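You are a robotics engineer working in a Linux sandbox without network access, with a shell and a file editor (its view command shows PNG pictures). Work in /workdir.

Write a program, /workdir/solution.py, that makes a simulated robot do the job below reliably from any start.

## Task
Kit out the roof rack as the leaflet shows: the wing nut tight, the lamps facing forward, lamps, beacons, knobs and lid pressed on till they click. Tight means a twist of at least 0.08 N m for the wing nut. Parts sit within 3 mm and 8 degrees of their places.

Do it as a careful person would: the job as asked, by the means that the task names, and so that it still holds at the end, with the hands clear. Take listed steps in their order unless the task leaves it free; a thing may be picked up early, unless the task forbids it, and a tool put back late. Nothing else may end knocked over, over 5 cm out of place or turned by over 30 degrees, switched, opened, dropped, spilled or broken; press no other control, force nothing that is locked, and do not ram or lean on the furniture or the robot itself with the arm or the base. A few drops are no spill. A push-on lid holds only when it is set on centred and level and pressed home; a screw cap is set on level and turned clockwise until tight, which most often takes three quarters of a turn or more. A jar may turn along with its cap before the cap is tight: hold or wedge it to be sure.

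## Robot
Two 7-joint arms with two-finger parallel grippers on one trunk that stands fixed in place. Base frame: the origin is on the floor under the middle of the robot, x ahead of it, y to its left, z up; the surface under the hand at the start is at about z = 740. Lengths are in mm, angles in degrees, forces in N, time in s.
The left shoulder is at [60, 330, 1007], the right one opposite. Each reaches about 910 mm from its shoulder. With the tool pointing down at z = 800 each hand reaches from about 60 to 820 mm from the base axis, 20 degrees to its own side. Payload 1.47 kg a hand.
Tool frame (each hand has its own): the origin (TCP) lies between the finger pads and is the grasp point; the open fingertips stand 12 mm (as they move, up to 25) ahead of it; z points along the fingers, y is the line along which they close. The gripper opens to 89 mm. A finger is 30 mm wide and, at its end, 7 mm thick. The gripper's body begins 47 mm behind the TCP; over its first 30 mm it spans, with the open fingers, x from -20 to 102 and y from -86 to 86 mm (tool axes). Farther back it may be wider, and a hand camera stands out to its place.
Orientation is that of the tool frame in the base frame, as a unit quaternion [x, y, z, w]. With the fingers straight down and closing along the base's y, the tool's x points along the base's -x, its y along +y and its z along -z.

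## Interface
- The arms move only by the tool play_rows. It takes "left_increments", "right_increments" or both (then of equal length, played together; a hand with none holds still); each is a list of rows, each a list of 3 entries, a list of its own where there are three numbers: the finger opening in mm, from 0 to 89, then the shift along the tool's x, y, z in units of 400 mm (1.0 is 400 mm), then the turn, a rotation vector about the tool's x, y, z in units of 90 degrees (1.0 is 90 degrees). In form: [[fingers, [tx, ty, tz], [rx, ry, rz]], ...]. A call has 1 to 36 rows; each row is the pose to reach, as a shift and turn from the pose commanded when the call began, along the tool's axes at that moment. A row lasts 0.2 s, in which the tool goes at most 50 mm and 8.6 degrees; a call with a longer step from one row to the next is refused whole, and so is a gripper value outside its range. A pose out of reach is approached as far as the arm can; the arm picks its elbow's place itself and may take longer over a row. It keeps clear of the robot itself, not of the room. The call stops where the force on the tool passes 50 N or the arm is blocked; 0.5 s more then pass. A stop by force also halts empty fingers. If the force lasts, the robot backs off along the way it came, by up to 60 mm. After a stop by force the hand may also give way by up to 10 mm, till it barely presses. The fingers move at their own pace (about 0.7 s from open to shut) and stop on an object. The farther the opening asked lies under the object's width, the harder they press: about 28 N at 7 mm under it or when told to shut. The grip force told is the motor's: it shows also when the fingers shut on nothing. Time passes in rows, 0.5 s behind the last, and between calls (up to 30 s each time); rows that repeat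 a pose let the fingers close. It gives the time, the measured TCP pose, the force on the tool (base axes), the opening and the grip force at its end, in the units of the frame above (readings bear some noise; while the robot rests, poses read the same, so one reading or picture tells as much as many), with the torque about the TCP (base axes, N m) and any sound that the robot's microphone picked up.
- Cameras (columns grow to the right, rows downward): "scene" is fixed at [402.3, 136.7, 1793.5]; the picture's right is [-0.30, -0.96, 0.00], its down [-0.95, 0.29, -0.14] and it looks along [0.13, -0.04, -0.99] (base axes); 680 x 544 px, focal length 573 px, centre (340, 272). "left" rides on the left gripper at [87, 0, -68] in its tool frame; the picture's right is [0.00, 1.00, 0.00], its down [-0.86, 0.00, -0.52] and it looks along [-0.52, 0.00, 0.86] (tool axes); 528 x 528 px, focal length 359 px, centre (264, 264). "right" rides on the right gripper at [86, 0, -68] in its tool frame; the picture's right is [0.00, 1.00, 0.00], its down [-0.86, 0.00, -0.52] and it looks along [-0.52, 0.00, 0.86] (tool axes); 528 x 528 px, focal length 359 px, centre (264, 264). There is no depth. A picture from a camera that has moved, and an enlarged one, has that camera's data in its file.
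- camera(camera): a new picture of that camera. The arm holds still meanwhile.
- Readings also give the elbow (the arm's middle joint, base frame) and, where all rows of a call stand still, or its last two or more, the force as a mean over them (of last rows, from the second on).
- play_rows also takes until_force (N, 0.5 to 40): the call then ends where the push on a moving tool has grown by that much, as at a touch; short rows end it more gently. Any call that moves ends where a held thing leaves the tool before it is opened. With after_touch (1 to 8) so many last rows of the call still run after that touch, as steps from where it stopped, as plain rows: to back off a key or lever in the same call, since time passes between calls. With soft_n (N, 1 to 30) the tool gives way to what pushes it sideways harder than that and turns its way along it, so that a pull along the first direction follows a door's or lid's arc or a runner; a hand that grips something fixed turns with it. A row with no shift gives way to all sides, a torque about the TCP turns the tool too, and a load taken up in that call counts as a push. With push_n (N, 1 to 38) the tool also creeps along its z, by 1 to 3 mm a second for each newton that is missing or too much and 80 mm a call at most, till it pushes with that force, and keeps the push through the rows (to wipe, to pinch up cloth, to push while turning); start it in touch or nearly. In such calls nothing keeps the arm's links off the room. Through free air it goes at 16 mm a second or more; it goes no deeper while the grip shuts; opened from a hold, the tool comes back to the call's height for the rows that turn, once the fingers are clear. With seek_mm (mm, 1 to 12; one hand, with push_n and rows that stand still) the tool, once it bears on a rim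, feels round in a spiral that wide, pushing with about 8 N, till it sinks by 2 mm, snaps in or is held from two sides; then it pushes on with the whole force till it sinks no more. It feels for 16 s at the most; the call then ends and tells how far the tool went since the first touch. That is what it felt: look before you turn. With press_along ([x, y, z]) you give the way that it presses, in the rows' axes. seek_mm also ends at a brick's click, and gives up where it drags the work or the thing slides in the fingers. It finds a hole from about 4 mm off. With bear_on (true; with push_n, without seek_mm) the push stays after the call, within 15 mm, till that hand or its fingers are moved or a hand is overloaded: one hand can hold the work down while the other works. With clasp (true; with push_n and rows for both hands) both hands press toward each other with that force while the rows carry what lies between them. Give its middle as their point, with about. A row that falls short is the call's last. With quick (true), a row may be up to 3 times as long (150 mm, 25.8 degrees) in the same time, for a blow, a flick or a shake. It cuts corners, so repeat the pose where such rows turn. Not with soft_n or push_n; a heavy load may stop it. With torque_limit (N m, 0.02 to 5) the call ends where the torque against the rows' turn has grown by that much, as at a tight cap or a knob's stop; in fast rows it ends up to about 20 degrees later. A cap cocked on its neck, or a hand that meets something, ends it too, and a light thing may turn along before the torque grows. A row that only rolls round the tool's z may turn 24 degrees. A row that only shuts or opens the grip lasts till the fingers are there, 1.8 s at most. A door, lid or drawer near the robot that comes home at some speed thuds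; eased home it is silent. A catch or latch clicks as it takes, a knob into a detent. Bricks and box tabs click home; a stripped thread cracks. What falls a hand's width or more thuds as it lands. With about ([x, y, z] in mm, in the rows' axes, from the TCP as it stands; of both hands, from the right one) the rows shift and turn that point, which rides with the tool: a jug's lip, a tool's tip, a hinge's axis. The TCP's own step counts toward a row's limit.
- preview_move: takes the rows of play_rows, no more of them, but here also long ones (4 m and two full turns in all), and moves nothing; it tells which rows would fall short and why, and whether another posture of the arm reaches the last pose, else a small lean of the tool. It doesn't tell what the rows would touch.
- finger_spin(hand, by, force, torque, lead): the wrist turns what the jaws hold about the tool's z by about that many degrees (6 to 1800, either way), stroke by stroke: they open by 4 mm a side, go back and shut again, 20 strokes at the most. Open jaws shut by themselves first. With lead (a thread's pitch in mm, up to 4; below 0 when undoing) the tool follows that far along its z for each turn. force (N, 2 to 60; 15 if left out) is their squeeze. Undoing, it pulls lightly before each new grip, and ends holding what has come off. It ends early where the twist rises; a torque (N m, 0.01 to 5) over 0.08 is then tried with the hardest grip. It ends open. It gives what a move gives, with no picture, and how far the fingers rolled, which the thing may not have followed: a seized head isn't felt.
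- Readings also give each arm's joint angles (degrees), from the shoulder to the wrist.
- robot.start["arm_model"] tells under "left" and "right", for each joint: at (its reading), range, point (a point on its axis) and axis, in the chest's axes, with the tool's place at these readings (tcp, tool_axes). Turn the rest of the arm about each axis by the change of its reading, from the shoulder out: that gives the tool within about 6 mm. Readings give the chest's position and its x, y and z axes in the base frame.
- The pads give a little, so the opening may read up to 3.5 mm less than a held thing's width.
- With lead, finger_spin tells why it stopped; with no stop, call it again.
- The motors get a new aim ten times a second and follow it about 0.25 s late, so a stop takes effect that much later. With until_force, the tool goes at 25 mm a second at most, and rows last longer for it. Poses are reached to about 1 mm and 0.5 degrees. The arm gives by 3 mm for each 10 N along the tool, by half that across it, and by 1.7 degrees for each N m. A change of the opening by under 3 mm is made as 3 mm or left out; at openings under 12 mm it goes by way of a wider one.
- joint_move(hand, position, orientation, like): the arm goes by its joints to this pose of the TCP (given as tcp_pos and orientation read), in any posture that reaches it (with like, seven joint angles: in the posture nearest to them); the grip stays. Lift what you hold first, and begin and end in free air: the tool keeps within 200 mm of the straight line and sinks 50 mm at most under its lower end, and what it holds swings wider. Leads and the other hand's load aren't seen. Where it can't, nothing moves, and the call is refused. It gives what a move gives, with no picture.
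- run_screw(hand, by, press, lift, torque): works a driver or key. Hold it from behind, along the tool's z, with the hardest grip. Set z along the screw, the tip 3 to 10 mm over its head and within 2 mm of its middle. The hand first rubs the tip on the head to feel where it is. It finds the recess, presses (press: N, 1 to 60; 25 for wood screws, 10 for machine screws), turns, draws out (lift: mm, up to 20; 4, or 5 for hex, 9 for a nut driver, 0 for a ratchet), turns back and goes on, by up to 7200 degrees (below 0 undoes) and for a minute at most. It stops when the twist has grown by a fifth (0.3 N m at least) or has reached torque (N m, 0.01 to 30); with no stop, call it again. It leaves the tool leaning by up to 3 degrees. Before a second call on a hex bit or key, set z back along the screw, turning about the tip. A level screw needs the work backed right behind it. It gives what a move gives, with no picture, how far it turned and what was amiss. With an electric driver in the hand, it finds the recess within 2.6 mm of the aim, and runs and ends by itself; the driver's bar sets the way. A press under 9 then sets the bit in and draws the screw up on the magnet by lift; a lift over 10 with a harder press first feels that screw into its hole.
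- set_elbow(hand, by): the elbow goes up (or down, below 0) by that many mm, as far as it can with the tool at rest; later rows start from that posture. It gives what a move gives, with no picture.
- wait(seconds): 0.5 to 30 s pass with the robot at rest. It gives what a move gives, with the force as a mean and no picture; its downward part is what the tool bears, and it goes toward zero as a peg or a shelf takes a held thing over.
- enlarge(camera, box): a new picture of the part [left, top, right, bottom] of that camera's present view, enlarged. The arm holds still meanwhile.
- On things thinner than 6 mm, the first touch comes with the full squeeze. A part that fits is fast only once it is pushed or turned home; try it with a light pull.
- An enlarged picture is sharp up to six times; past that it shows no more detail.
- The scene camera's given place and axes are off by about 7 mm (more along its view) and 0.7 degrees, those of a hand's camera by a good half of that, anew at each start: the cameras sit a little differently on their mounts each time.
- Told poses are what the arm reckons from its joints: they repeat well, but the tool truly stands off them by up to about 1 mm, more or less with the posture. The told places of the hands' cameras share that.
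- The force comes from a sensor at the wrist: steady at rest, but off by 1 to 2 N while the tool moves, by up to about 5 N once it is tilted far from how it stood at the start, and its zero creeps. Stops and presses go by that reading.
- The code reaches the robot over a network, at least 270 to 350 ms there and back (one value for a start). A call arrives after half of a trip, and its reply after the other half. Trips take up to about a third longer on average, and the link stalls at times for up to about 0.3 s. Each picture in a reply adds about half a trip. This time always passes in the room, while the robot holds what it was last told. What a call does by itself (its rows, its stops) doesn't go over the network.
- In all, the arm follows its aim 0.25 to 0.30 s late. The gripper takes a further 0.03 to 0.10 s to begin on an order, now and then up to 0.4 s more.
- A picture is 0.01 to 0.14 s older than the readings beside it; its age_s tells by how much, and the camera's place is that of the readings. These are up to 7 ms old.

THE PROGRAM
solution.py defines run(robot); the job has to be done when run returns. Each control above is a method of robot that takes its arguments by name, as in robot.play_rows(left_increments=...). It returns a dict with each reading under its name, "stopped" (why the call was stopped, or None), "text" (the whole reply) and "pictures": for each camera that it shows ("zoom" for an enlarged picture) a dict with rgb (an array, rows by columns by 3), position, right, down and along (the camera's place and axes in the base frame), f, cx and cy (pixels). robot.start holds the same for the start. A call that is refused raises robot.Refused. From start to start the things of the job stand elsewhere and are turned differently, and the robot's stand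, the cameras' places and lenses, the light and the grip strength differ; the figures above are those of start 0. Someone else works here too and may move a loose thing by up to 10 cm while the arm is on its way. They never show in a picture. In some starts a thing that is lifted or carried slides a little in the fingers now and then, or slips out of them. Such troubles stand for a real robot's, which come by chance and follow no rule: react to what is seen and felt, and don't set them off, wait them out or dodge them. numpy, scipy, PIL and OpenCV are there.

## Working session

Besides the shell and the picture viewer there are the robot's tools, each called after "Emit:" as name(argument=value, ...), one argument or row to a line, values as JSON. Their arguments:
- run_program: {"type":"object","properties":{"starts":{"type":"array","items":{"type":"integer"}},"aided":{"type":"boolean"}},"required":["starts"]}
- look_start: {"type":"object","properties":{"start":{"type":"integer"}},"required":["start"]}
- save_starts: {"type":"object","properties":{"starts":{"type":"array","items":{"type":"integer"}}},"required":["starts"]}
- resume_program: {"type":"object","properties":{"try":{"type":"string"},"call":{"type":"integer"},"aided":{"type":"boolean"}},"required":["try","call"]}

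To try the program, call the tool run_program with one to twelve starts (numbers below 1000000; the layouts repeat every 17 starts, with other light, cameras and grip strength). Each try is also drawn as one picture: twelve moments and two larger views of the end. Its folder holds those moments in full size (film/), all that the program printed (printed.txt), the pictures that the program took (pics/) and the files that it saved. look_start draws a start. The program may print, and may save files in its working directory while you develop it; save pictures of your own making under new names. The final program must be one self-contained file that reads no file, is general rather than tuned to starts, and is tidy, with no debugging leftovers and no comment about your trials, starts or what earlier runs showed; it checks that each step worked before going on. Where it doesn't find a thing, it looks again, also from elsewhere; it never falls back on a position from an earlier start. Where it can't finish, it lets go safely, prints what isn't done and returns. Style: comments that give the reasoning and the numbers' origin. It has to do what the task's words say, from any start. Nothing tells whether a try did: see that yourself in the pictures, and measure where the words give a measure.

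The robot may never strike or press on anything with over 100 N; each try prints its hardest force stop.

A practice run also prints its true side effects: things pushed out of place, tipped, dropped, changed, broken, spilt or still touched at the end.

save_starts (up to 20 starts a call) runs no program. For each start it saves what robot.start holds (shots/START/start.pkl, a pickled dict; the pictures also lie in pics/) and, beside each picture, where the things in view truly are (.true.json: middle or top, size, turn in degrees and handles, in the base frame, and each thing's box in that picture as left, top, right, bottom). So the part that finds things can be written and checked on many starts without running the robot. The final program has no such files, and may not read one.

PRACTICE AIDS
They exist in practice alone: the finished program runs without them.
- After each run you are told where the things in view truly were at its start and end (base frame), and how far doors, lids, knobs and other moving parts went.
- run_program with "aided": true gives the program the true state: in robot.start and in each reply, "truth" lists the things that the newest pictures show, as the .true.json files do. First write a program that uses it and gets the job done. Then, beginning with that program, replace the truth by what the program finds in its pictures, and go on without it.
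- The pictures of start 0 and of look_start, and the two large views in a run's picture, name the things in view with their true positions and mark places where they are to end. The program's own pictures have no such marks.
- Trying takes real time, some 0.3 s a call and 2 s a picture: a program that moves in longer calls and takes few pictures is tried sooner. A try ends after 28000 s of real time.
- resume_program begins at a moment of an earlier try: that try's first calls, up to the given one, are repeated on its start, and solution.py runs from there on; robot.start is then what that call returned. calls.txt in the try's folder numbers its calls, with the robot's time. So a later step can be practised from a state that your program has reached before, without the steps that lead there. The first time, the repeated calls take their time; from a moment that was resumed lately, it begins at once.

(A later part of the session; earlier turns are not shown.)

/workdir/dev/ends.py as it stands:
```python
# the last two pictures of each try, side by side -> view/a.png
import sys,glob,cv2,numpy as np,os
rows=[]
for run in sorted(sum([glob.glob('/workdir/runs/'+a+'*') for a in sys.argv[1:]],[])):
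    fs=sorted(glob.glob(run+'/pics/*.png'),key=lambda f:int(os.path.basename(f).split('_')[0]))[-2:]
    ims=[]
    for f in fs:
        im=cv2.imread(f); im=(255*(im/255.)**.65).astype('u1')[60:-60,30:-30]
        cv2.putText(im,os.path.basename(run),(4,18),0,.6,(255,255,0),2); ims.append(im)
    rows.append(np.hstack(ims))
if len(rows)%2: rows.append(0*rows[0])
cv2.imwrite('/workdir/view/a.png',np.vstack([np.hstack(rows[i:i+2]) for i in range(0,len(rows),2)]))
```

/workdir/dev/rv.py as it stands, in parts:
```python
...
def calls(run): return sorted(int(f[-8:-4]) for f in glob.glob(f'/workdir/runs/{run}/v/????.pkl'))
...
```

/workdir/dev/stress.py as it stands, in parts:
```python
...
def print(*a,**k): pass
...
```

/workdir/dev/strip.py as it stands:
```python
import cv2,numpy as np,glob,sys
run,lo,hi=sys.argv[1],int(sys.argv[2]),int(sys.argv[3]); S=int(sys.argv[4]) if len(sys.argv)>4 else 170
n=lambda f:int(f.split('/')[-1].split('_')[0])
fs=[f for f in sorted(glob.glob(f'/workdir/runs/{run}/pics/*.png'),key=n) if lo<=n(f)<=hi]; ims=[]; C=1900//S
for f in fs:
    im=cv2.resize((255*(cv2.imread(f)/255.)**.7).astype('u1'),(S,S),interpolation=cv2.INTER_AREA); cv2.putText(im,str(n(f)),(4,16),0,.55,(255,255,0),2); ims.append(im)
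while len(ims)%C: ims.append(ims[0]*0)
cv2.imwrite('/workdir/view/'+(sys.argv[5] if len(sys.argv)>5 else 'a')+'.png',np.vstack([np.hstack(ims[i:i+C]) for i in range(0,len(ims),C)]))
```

View /workdir/view/a.png

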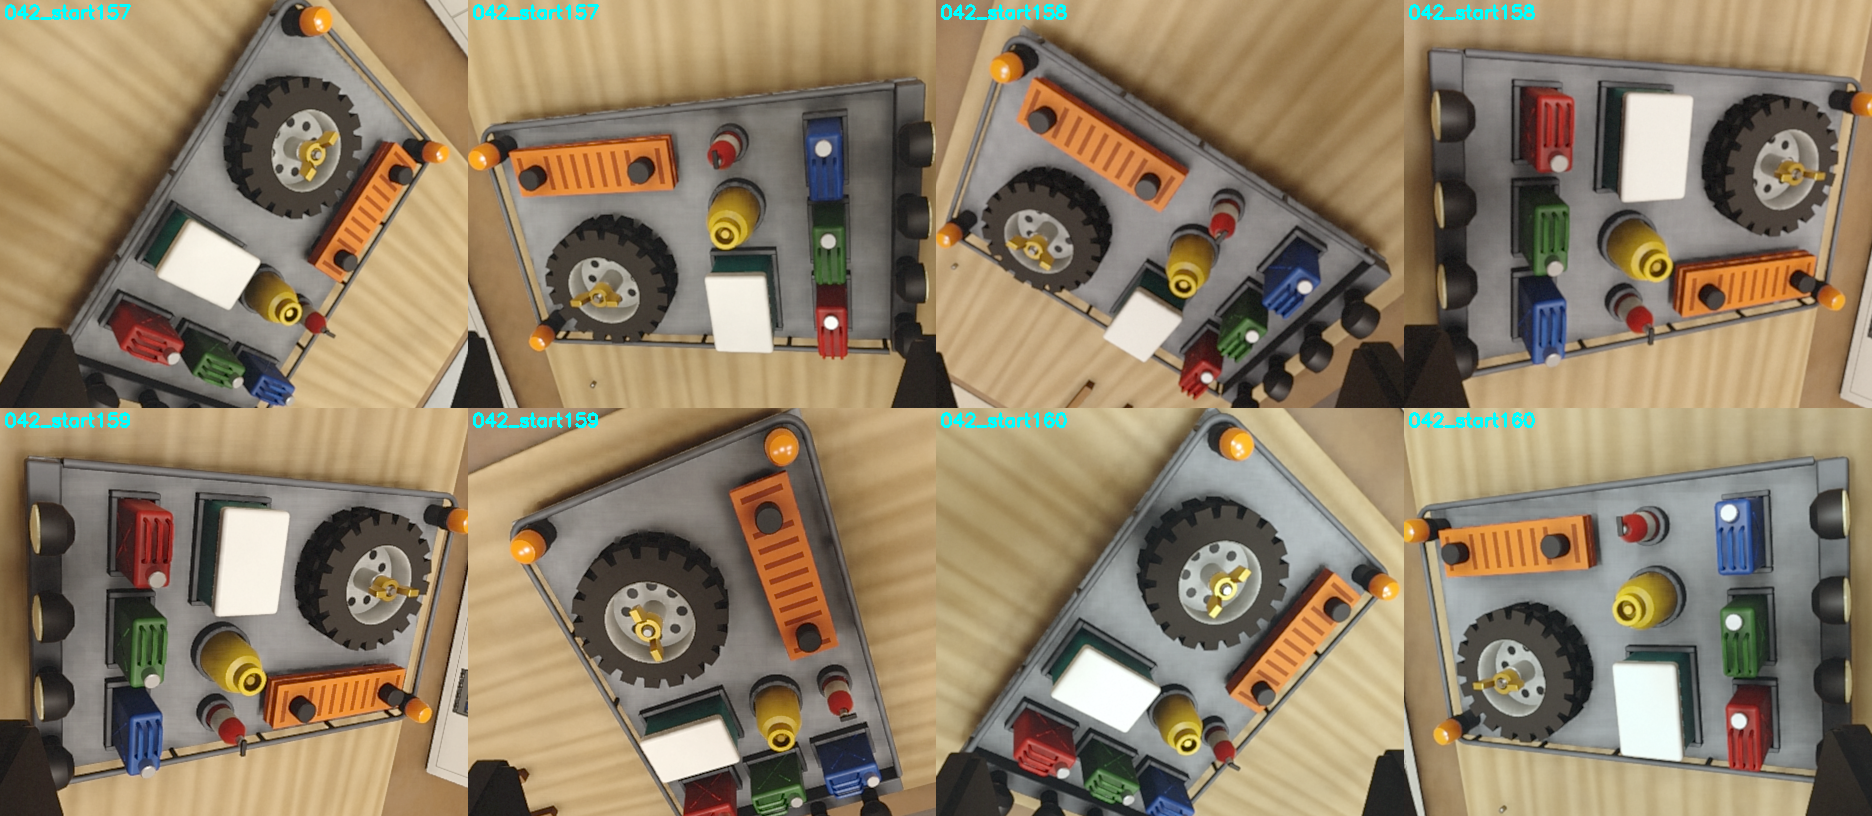

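View /workdir/view/b.png

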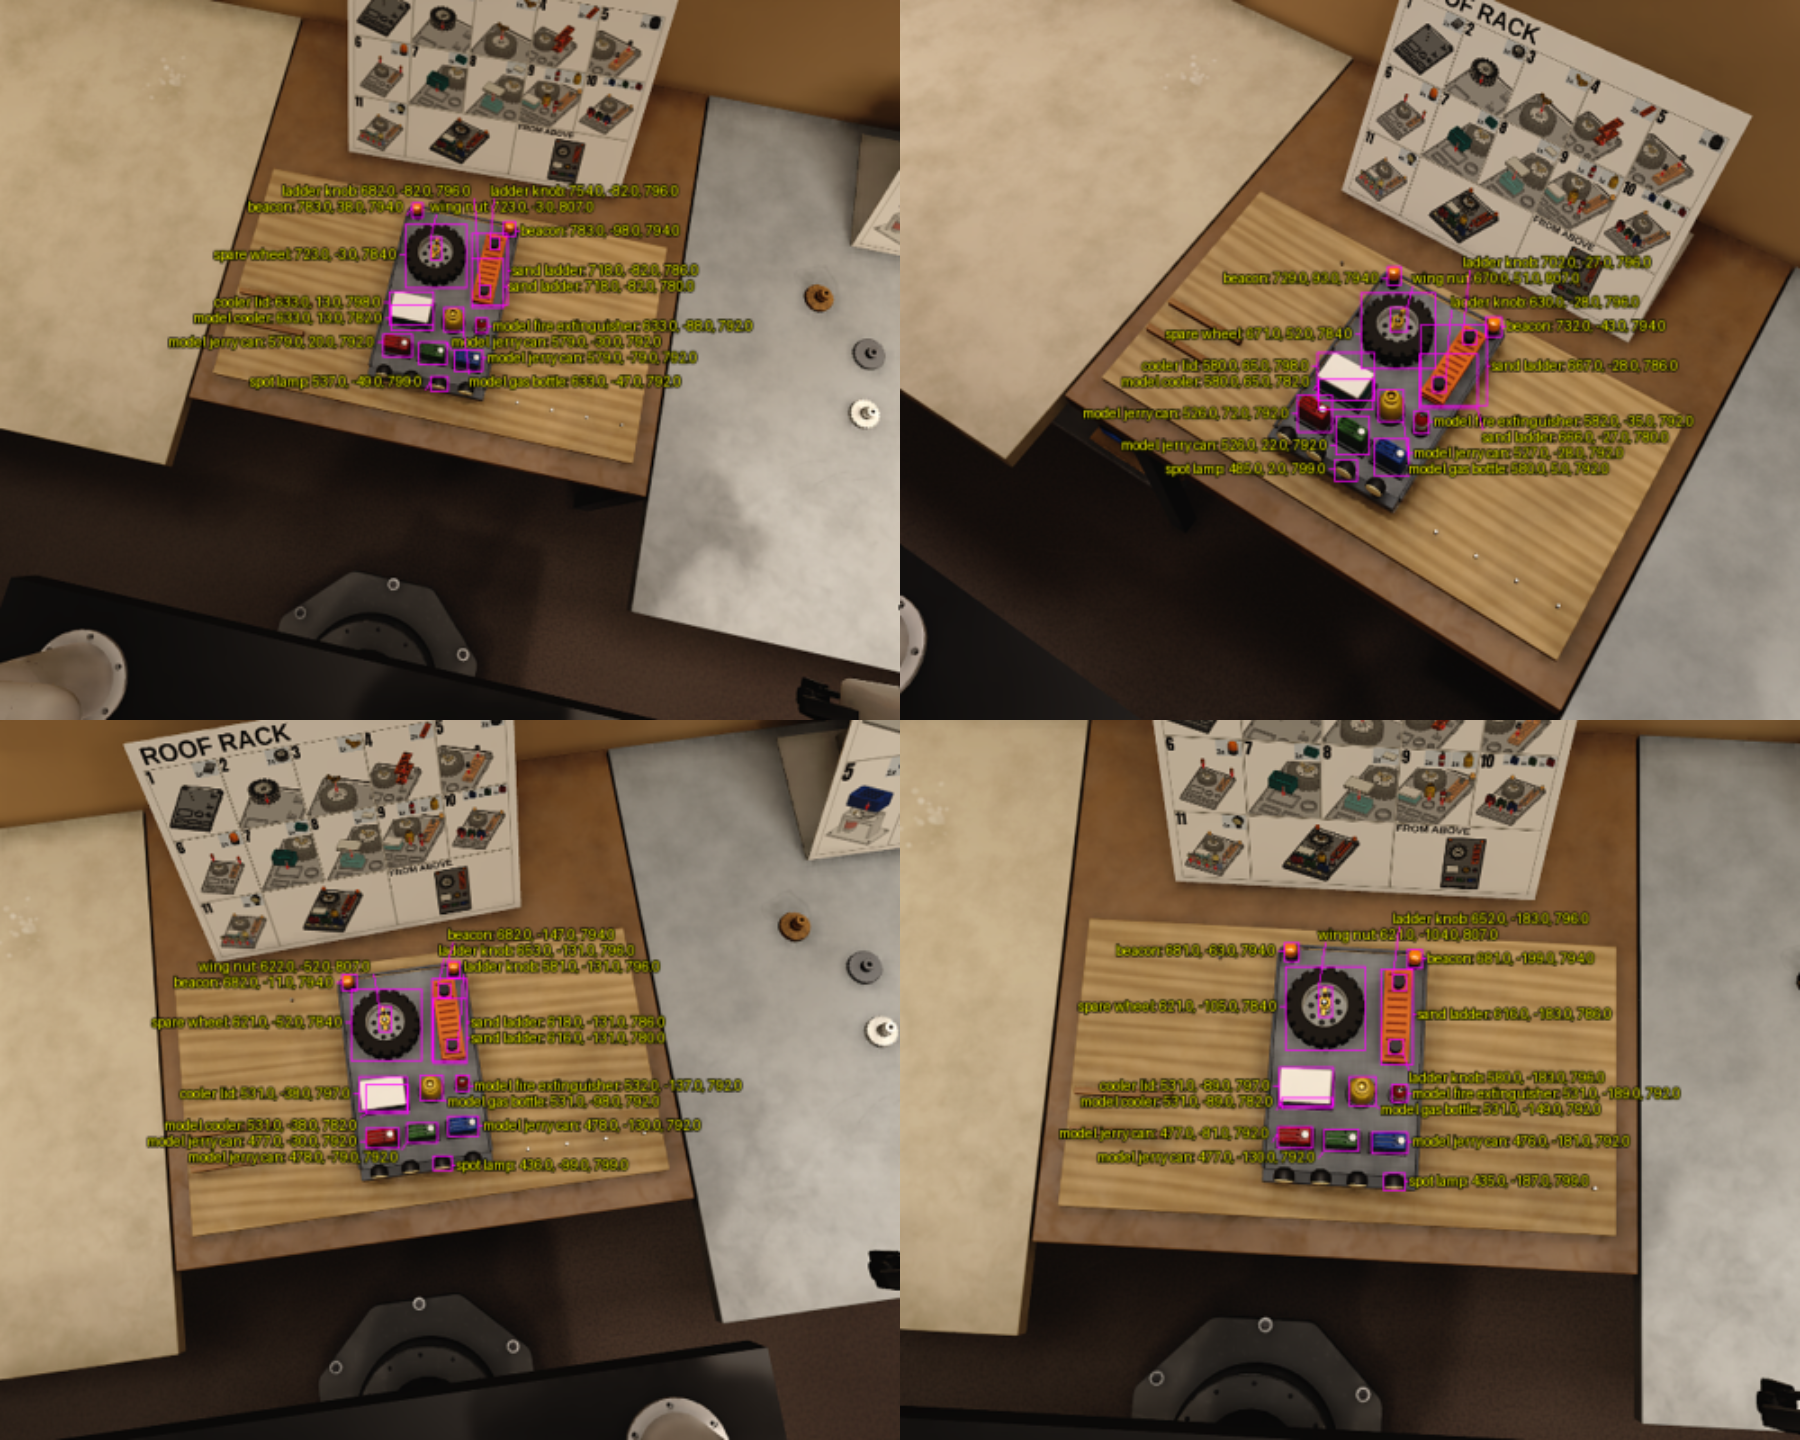

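Emit:
run_program(
  starts=[161,162,163,164],
)

```text
start 161: the program ran to its end; ended at 2215 s after 991 calls; force stops 1, the hardest at 50 N; side effects: none; picture: runs/043_start161/film.png
truly, at the start (base frame, mm): model jerry can middle [764.0, -279.0, 772.0], turned 149.0 degrees; model jerry can middle [539.0, -307.0, 763.0], turned 158.0 degrees; model jerry can middle [765.0, -176.0, 772.0], turned 160.0 degrees; model cooler middle [623.0, -173.0, 762.0], turned -123.0 degrees; model gas bottle middle [567.0, -254.0, 772.0], turned 159.0 degrees; model fire extinguisher middle [686.0, -203.0, 772.0], turned 35.0 degrees; spare wheel middle [684.0, 344.0, 761.0], turned -37.0 degrees; sand ladder middle [547.0, 295.0, 762.0], turned -90.0 degrees; sand ladder middle [547.0, 233.0, 762.0], turned -90.0 degrees; cooler lid middle [776.0, -116.0, 754.0], turned -109.0 degrees; wing nut middle [738.0, 142.0, 755.0], turned 11.0 degrees; ladder knob middle [807.0, 95.0, 746.0], turned 62.0 degrees; ladder knob middle [690.0, -92.0, 755.0], turned 155.0 degrees; beacon middle [568.0, -87.0, 757.0], turned 177.0 degrees; beacon middle [416.0, -52.0, 748.0], turned 136.0 degrees; spot lamp middle [451.0, -147.0, 757.0], turned 167.0 degrees
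truly, at the end (base frame, mm): model jerry can middle [528.0, 70.0, 792.0], turned -90.0 degrees; model jerry can middle [528.0, 21.0, 792.0], turned -90.0 degrees; model jerry can middle [528.0, -30.0, 792.0], turned -90.0 degrees; model cooler middle [581.0, 62.0, 782.0], turned -90.0 degrees; model gas bottle middle [581.0, 2.0, 792.0], turned 112.0 degrees; model fire extinguisher middle [582.0, -38.0, 792.0], turned -90.0 degrees; spare wheel middle [672.0, 47.0, 784.0], turned -69.0 degrees; sand ladder middle [667.0, -32.0, 780.0], turned -90.0 degrees; sand ladder middle [667.0, -32.0, 786.0], turned -90.0 degrees; cooler lid middle [581.0, 62.0, 797.0], turned -90.0 degrees; wing nut middle [672.0, 47.0, 807.0], turned 0.0 degrees; ladder knob middle [631.0, -32.0, 796.0], turned 108.0 degrees; ladder knob middle [703.0, -32.0, 796.0], turned 149.0 degrees; beacon middle [732.0, 88.0, 794.0], turned -39.0 degrees; beacon middle [732.0, -48.0, 794.0], turned 172.0 degrees; spot lamp middle [486.0, 39.0, 799.0], turned -91.0 degrees
Trouble with the wing nut: the wing nut is no longer where it was.
The rack is kitted out.

start 162: the program ran to its end; ended at 2083 s after 943 calls; force stops 0; side effects: none; picture: runs/043_start162/film.png
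truly, at the start (base frame, mm): model jerry can middle [743.0, 48.0, 767.0], turned -26.0 degrees; model jerry can middle [543.0, -169.0, 772.0], turned 93.0 degrees; model jerry can middle [575.0, -361.0, 763.0], turned -22.0 degrees; model cooler middle [604.0, -211.0, 762.0], turned 52.0 degrees; model gas bottle middle [627.0, -284.0, 772.0], turned 109.0 degrees; model fire extinguisher middle [741.0, -235.0, 763.0], turned -173.0 degrees; spare wheel middle [676.0, 269.0, 764.0], turned -174.0 degrees; sand ladder middle [497.0, 245.0, 762.0], turned -90.0 degrees; sand ladder middle [497.0, 183.0, 762.0], turned -90.0 degrees; cooler lid middle [701.0, -305.0, 755.0], turned 163.0 degrees; wing nut middle [578.0, 160.0, 755.0], turned -97.0 degrees; ladder knob middle [511.0, 77.0, 755.0], turned -54.0 degrees; ladder knob middle [417.0, 101.0, 755.0], turned 85.0 degrees; beacon middle [633.0, 143.0, 757.0], turned 3.0 degrees; beacon middle [367.0, 45.0, 748.0], turned 101.0 degrees; spot lamp middle [395.0, -141.0, 757.0], turned -81.0 degrees
truly, at the end (base frame, mm): model jerry can middle [477.0, 21.0, 792.0], turned -89.0 degrees; model jerry can middle [477.0, -29.0, 792.0], turned -90.0 degrees; model jerry can middle [478.0, -80.0, 792.0], turned -90.0 degrees; model cooler middle [531.0, 12.0, 782.0], turned 90.0 degrees; model gas bottle middle [531.0, -47.0, 792.0], turned 127.0 degrees; model fire extinguisher middle [531.0, -87.0, 792.0], turned -91.0 degrees; spare wheel middle [621.0, -3.0, 784.0], turned -179.0 degrees; sand ladder middle [617.0, -81.0, 786.0], turned -90.0 degrees; sand ladder middle [616.0, -81.0, 780.0], turned -90.0 degrees; cooler lid middle [531.0, 12.0, 797.0], turned 90.0 degrees; wing nut middle [621.0, -2.0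, 807.0], turned 0.0 degrees; ladder knob middle [580.0, -81.0, 796.0], turned -148.0 degrees; ladder knob middle [652.0, -81.0, 796.0], turned 16.0 degrees; beacon middle [681.0, 39.0, 794.0], turned 3.0 degrees; beacon middle [681.0, -97.0, 794.0], turned 35.0 degrees; spot lamp middle [435.0, -48.0, 799.0], turned -90.0 degrees
The rack is kitted out.

start 163: the program ran to its end; ended at 2382 s after 1062 calls; force stops 0; side effects: none; picture: runs/043_start163/film.png
truly, at the start (base frame, mm): model jerry can middle [701.0, -313.0, 772.0], turned 91.0 degrees; model jerry can middle [393.0, -213.0, 772.0], turned 11.0 degrees; model jerry can middle [516.0, -249.0, 772.0], turned 139.0 degrees; model cooler middle [463.0, -361.0, 758.0], turned -75.0 degrees; model gas bottle middle [756.0, -212.0, 754.0], turned 93.0 degrees; model fire extinguisher middle [644.0, -139.0, 772.0], turned -71.0 degrees; spare wheel middle [629.0, 205.0, 764.0], turned 154.0 degrees; sand ladder middle [497.0, 245.0, 762.0], turned -90.0 degrees; sand ladder middle [497.0, 183.0, 762.0], turned -90.0 degrees; cooler lid middle [593.0, -318.0, 755.0], turned -102.0 degrees; wing nut middle [799.0, 262.0, 746.0], turned -176.0 degrees; ladder knob middle [507.0, -140.0, 755.0], turned -27.0 degrees; ladder knob middle [597.0, 293.0, 746.0], turned -102.0 degrees; beacon middle [373.0, 89.0, 748.0], turned -138.0 degrees; beacon middle [407.0, 127.0, 757.0], turned -70.0 degrees; spot lamp middle [372.0, -150.0, 748.0], turned 123.0 degrees
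truly, at the end (base frame, mm): model jerry can middle [478.0, 20.0, 792.0], turned -90.0 degrees; model jerry can middle [478.0, -30.0, 792.0], turned -90.0 degrees; model jerry can middle [478.0, -79.0, 792.0], turned -90.0 degrees; model cooler middle [531.0, 13.0, 782.0], turned -90.0 degrees; model gas bottle middle [532.0, -47.0, 792.0], turned -82.0 degrees; model fire extinguisher middle [532.0, -87.0, 792.0], turned -89.0 degrees; spare wheel middle [622.0, -2.0, 784.0], turned -127.0 degrees; sand ladder middle [618.0, -80.0, 786.0], turned -89.0 degrees; sand ladder middle [617.0, -81.0, 780.0], turned 91.0 degrees; cooler lid middle [531.0, 13.0, 797.0], turned -90.0 degrees; wing nut middle [621.0, -1.0, 807.0], turned 0.0 degrees; ladder knob middle [653.0, -80.0, 796.0], turned -70.0 degrees; ladder knob middle [581.0, -81.0, 796.0], turned -138.0 degrees; beacon middle [682.0, -96.0, 794.0], turned -148.0 degrees; beacon middle [681.0, 40.0, 794.0], turned 78.0 degrees; spot lamp middle [436.0, -87.0, 799.0], turned -90.0 degrees
Trouble with the lamp: the lamp is no longer where it was.
The rack is kitted out.

start 164: the program ran to its end; ended at 2580 s after 1129 calls; force stops 0; side effects: none; picture: runs/043_start164/film.png
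truly, at the start (base frame, mm): model jerry can middle [443.0, -125.0, 772.0], turned 19.0 degrees; model jerry can middle [619.0, -116.0, 772.0], turned 65.0 degrees; model jerry can middle [405.0, -16.0, 772.0], turned 93.0 degrees; model cooler middle [539.0, -261.0, 753.0], turned -173.0 degrees; model gas bottle middle [758.0, 64.0, 754.0], turned 89.0 degrees; model fire extinguisher middle [365.0, -183.0, 748.0], turned -106.0 degrees; spare wheel middle [657.0, 315.0, 764.0], turned -90.0 degrees; sand ladder middle [497.0, 345.0, 762.0], turned -90.0 degrees; sand ladder middle [497.0, 283.0, 762.0], turned -90.0 degrees; cooler lid middle [708.0, -91.0, 755.0], turned -32.0 degrees; wing nut middle [728.0, 167.0, 748.0], turned -65.0 degrees; ladder knob middle [413.0, 183.0, 755.0], turned 18.0 degrees; ladder knob middle [652.0, 218.0, 755.0], turned 126.0 degrees; beacon middle [702.0, 395.0, 748.0], turned 21.0 degrees; beacon middle [808.0, 318.0, 748.0], turned 7.0 degrees; spot lamp middle [508.0, 202.0, 757.0], turned -159.0 degrees
truly, at the end (base frame, mm): model jerry can middle [479.0, 121.0, 792.0], turned -90.0 degrees; model jerry can middle [478.0, 71.0, 792.0], turned -91.0 degrees; model jerry can middle [478.0, 21.0, 792.0], turned -90.0 degrees; model cooler middle [532.0, 112.0, 782.0], turned -90.0 degrees; model gas bottle middle [532.0, 53.0, 792.0], turned -155.0 degrees; model fire extinguisher middle [532.0, 12.0, 792.0], turned -90.0 degrees; spare wheel middle [622.0, 97.0, 784.0], turned -46.0 degrees; sand ladder middle [616.0, 18.0, 786.0], turned -90.0 degrees; sand ladder middle [618.0, 18.0, 780.0], turned -90.0 degrees; cooler lid middle [532.0, 112.0, 797.0], turned 90.0 degrees; wing nut middle [622.0, 97.0,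 807.0], turned 180.0 degrees; ladder knob middle [653.0, 18.0, 796.0], turned -112.0 degrees; ladder knob middle [581.0, 18.0, 796.0], turned 152.0 degrees; beacon middle [682.0, 138.0, 794.0], turned -167.0 degrees; beacon middle [682.0, 2.0, 794.0], turned 136.0 degrees; spot lamp middle [436.0, 52.0, 799.0], turned -90.0 degrees
Trouble with the beacon: the beacon is no longer where it was.
The rack is kitted out.
```

```bash
cd /workdir; python dev/ends.py 043; cp view/a.png view/c.png; awk '{$1="";$2="";print}' runs/043_start161/calls.txt | sort | uniq -c; python dev/strip.py 043_start161 0 330 146 a; awk 'NR<330{printf "%s:%s%s ",$1,int($2),substr($4,1,1)}' runs/043_start161/calls.txt
```

```text
     93   s camera
    211   s enlarge
      1   s joint_move
    686   s play_rows
1:0c 2:0c 3:6p 4:7p 5:13p 6:14p 7:14c 8:17p 9:17c 10:20p 11:20c 12:23p 13:24c 14:27p 15:27c 16:32p 17:32c 18:41p 19:41c 20:47p 21:47c 22:49p 23:54p 24:56p 25:60p 26:63p 27:63c 28:66p 29:66c 30:69p 31:69c 32:73p 33:73c 34:76p 35:77c 36:82p 37:82c 38:85p 39:85c 40:88p 41:88c 42:90p 43:94p 44:96p 45:129p 46:129c 47:130e 48:136p 49:139p 50:140e 51:150p 52:151e 53:153p 54:156p 55:157p 56:159p 57:162p 58:163e 59:163c 60:165p 61:168p 62:170p 63:172p 64:174p 65:175p 66:177p 67:179p 68:180e 69:186p 70:186e 71:190p 72:190c 73:191e 74:197p 75:198p 76:199e 77:201p 78:202c 79:202e 80:208p 81:209p 82:210e 83:213p 84:214c 85:214e 86:218p 87:219e 88:224p 89:224e 90:226p 91:229p 92:229e 93:235p 94:235e 95:239p 96:239c 97:240e 98:245p 99:247p 100:247e 101:250p 102:250c 103:256p 104:256c 105:259p 106:259c 107:260e 108:264p 109:264e 110:268p 111:268e 112:271p 113:273p 114:274p 115:276p 116:279p 117:279e 118:281p 119:284p 120:285p 121:287p 122:290p 123:290c 124:291e 125:295p 126:295e 127:297p 128:298e 129:300p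 130:302p 131:303p 132:305p 133:307p 134:307e 135:308c 136:310p 137:311p 138:313p 139:314p 140:316p 141:319p 142:319e 143:325p 144:325e 145:329p 146:330c 147:330e 148:335p 149:335e 150:338p 151:340p 152:342p 153:350p 154:351p 155:354p 156:355p 157:357p 158:364p 159:365p 160:367p 161:369p 162:370p 163:372p 164:380p 165:381p 166:382p 167:385p 168:386p 169:387p 170:395p 171:396p 172:398p 173:400p 174:401p 175:403p 176:410p 177:412p 178:413p 179:415p 180:417p 181:418p 182:426p 183:427p 184:428p 185:431p 186:432p 187:433p 188:441p 189:442p 190:444p 191:446p 192:448p 193:449p 194:457p 195:458p 196:459p 197:462p 198:463p 199:464p 200:472p 201:473p 202:475p 203:477p 204:478p 205:480p 206:487p 207:489p 208:490p 209:492p 210:494p 211:495p 212:503p 213:504p 214:505p 215:508p 216:509p 217:510p 218:518p 219:519p 220:521p 221:523p 222:524p 223:526p 224:532p 225:533p 226:535p 227:536p 228:537p 229:538p 230:540p 231:541p 232:542p 233:543p 234:545p 235:546p 236:547p 237:548p 238:550p 239:551p 240:552p 241:553p 242:555p 243:557p 244:559p 245:562p 246:562e 247:568p 248:568e 249:572p 250:572c 251:573e 252:577p 253:577e 254:582p 255:582c 256:582e 257:587p 258:588e 259:592p 260:593e 261:595p 262:596p 263:598p 264:599p 265:602p 266:603e 267:603c 268:605p 269:607p 270:610p 271:612p 272:613p 273:616p 274:616e 275:622p 276:622e 277:625p 278:626c 279:626e 280:633p 281:634p 282:634e 283:637p 284:638c 285:638e 286:642p 287:643e 288:645p 289:646e 290:648p 291:649p 292:651p 293:652p 294:655p 295:655e 296:656c 297:658p 298:659p 299:663p 300:664p 301:665p 302:668p 303:668e 304:674p 305:674e 306:678p 307:678c 308:679e 309:686p 310:687p 311:687e 312:691p 313:691c 314:692e 315:697p 316:698e 317:703p 318:704e 319:707p 320:709p 321:710p 322:711p 323:714p 324:714e 325:715c 326:717p 327:718p 328:721p 329:722p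 
```

View /workdir/view/c.png

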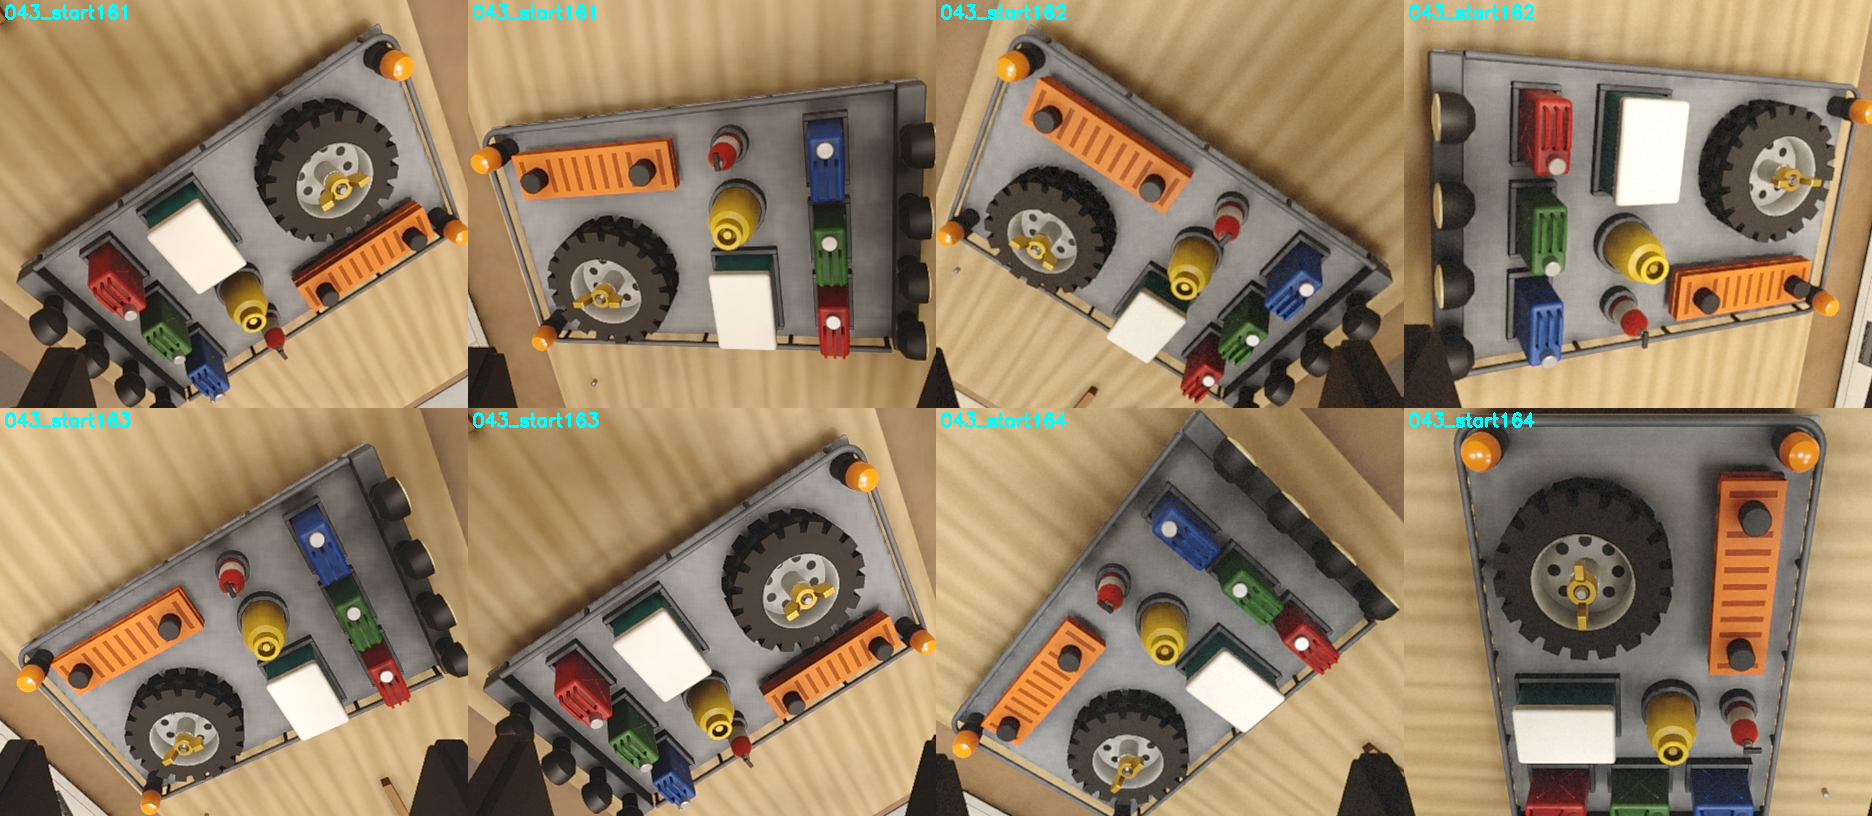

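View /workdir/view/a.png

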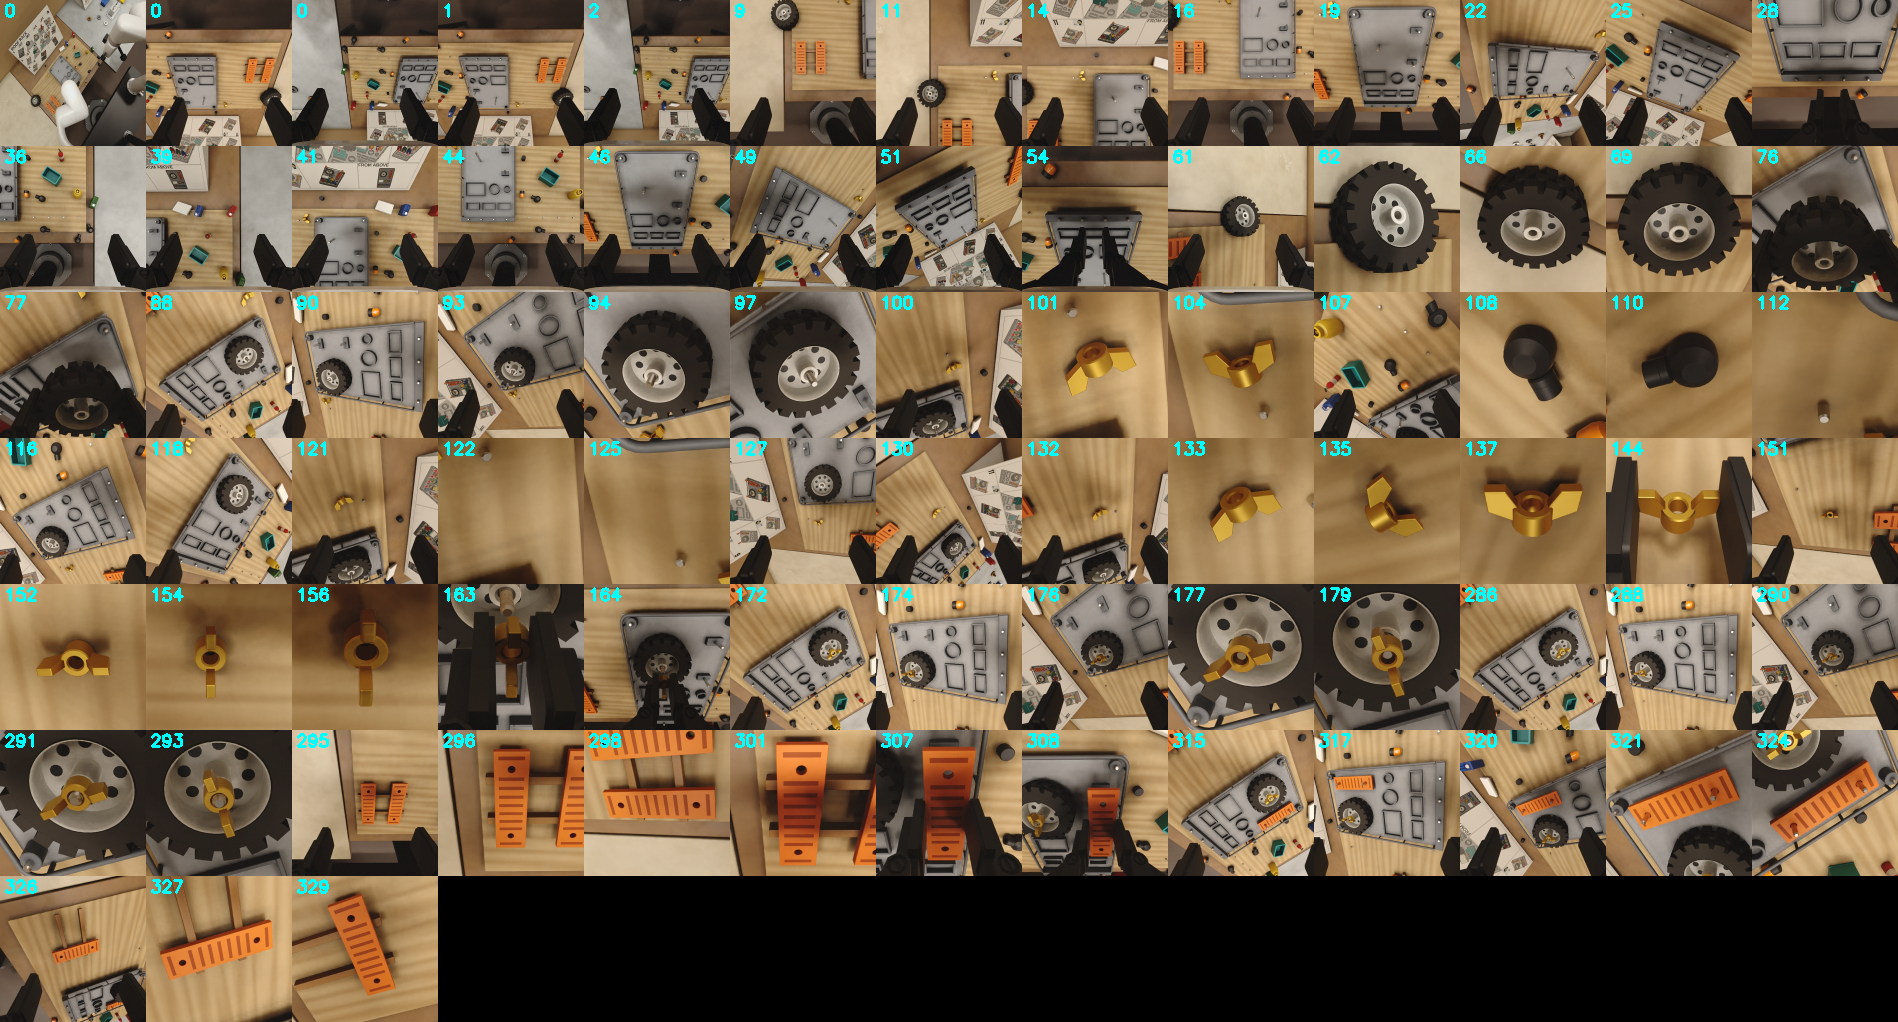

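```bash
cd /workdir; python dev/strip.py 043_start161 330 720 126 a; python dev/strip.py 043_start161 720 1200 146 b; python - <<'E'
L=[l.split() for l in open('runs/043_start161/calls.txt')]
t=0;out=''
for n,tt,_,k in L:
    d=float(tt)-t;t=float(tt)
    if int(n)>=325: out+=(f' {d:.1f}' if k[0]=='p' else f' [{n}{k[0]}]')
print(out)
E
```

```text
 [325c] 2.0 1.4 2.3 1.3 1.4 2.3 1.5 2.0 2.1 2.1 2.0 1.5 3.1 [339e] 6.5 [341e] 4.1 [343c] [344e] 4.3 [346e] 4.5 [348c] [349e] 6.1 1.1 [352e] 7.3 4.4 [355e] 2.1 1.7 1.2 1.5 2.0 2.1 [362j] 3.3 [364e] [365c] 2.7 1.6 1.8 2.1 1.6 1.5 1.8 1.4 2.0 2.1 2.1 2.0 1.5 2.5 [380e] 5.9 1.1 [383e] 3.0 [385c] [386e] 6.0 1.0 [389e] 3.2 [391c] [392e] 4.1 [394e] 13.0 [396e] 2.3 1.9 1.2 1.5 2.6 [402e] 2.0 2.9 1.2 1.5 1.5 [408c] [409e] 5.1 [411e] 11.7 [413e] 2.3 2.1 1.2 1.7 6.2 1.1 [420e] 2.2 2.3 1.3 1.7 3.6 [426c] [427e] 4.0 [429e] 7.9 4.2 [432e] 2.3 2.1 1.2 1.7 5.3 [438e] [439c] 1.9 1.5 1.8 1.3 1.7 2.9 1.5 1.9 2.1 2.1 2.0 1.5 2.3 [453e] 5.9 1.1 [456e] 4.5 [458c] [459e] 6.0 1.1 [462e] 4.6 [464c] [465e] 4.4 [467e] 8.9 4.6 [470e] 2.3 1.9 1.3 1.4 6.0 [476e] 1.8 2.8 1.3 1.6 3.3 [482c] [483e] 4.1 [485e] 6.0 [487e] 2.2 2.1 1.2 1.7 3.1 [493e] [494c] 2.0 1.5 2.0 1.3 1.7 4.5 1.8 1.7 2.1 2.0 2.1 1.5 2.6 [508e] 5.9 1.1 [511e] 4.0 [513c] [514e] 6.7 [516e] 3.9 [518c] [519e] 4.2 [521e] 4.3 [523e] 2.2 2.2 1.8 2.4 2.6 [529e] [530c] 1.7 1.4 2.2 1.3 1.7 2.6 [537e] 5.7 [539e] 3.2 [541c] [542e] 4.2 [544e] 5.8 [546c] [547e] 6.0 1.1 [550e] 5.8 [552e] 2.2 2.5 1.5 1.8 3.6 [558e] 2.1 2.1 1.2 1.5 3.2 [564c] [565e] 4.0 [567e] 4.2 [569e] 2.0 1.7 2.0 1.6 2.1 [575e] [576c] 1.6 1.5 2.4 1.3 1.4 1.4 1.6 2.0 2.1 2.0 2.0 1.5 2.9 [590e] 5.7 [592e] 3.0 [594c] [595e] 4.1 [597e] 3.5 [599c] [600e] 4.5 [602e] 5.8 [604e] 2.1 2.6 1.3 2.1 4.3 [610e] [611c] 1.9 1.6 1.8 2.2 2.0 1.7 2.0 3.4 [620e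] 5.8 [622e] 3.0 [624c] [625e] 4.0 [627e] 4.4 [629c] [630e] 4.1 [632e] 5.1 [634e] 2.4 2.7 2.0 2.1 2.9 [640e] [641c] 1.8 1.5 1.8 2.1 1.3 2.1 2.9 [649e] 5.1 [651e] 3.0 [653c] [654e] 4.0 [656e] 4.5 [658c] [659e] 7.4 2.0 [662e] 6.2 [664e] 2.3 2.8 2.3 2.1 4.3 [670e] [671c] 1.9 1.5 2.6 1.3 2.0 2.3 [678e] 5.1 [680e] 3.1 [682c] [683e] 4.1 [685e] 4.8 [687c] [688e] 4.1 [690e] 6.4 [692e] 2.1 2.7 1.3 1.9 4.2 [698e] [699c] 1.7 1.5 2.4 1.3 1.8 2.3 [706e] 5.0 [708e] 3.0 [710c] [711e] 4.1 [713e] 5.9 [715c] [716e] 6.0 1.0 [719e] 6.2 [721e] 2.1 2.7 1.2 2.1 4.3 [727e] [728c] 1.9 1.6 2.3 1.3 2.2 2.8 [735e] 5.9 1.1 [738e] 3.1 [740c] [741e] 4.1 [743e] 3.4 [745c] [746e] 4.1 [748e] 10.6 [750e] 2.3 1.9 1.8 1.5 5.7 [756e] 2.1 2.5 1.3 1.9 2.1 [762c] [763e] 4.0 [765e] 2.7 [767e] 2.1 2.0 1.3 1.7 3.5 [773e] [774c] 1.9 1.4 2.2 1.2 1.7 3.7 1.5 1.9 2.0 2.1 2.0 1.5 2.9 [788e] 5.7 [790e] 3.1 [792c] [793e] 4.1 [795e] 6.1 [797c] [798e] 5.1 [800e] 32.0 [802c] [803e] 5.2 [805e] 11.9 [807e] 2.5 1.8 1.8 1.7 4.9 [813e] 2.5 2.8 1.3 2.0 4.1 [819c] [820e] 4.2 [822e] 4.2 [824e] 2.4 2.1 1.6 1.7 5.8 1.1 [831e] [832c] 1.7 1.4 2.1 1.3 1.7 5.9 3.5 1.5 2.0 2.0 2.1 2.1 1.5 3.1 [847e] 6.2 1.1 [850e] 4.2 [852c] [853e] 4.2 [855e] 7.8 [857c] [858e] 5.3 [860e] 32.2 [862c] [863e] 5.2 [865e] 12.0 6.0 [868e] 3.2 1.9 1.8 1.5 5.6 [874e] 2.2 2.8 1.3 1.9 2.9 [880c] [881e] 4.4 [883e] 3.9 [885e] 2.5 2.0 1.3 1.6 3.7 [891e] [892c] 2.0 1.4 1.9 2.1 1.6 1.7 3.3 1.5 2.0 2.0 2.1 2.1 1.5 2.9 [907e] 7.6 [909e] 4.0 [911c] [912e] 4.3 [914e] 6.4 [916c] [917e] 6.1 1.1 [920e] 35.6 5.0 [923e] 2.3 1.9 1.8 1.4 2.4 [929e] 2.0 2.7 1.2 2.3 2.5 [935c] [936e] 4.2 [938e] 11.9 6.3 [941e] 2.2 1.8 1.9 1.4 5.5 [947e] 3.1 3.1 1.2 1.8 2.7 [953c] [954e] 4.2 [956e] 4.6 [958e] 2.4 2.2 1.2 1.7 3.2 [964e] [965c] 2.0 1.2 2.3 1.4 1.6 4.4 1.5 1.8 2.0 2.1 2.0 1.6 3.3 [979e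] 7.6 [981e] 4.0 [983c] [984e] 4.2 [986e] 6.7 [988e] 5.8 [990e] 8.2
```

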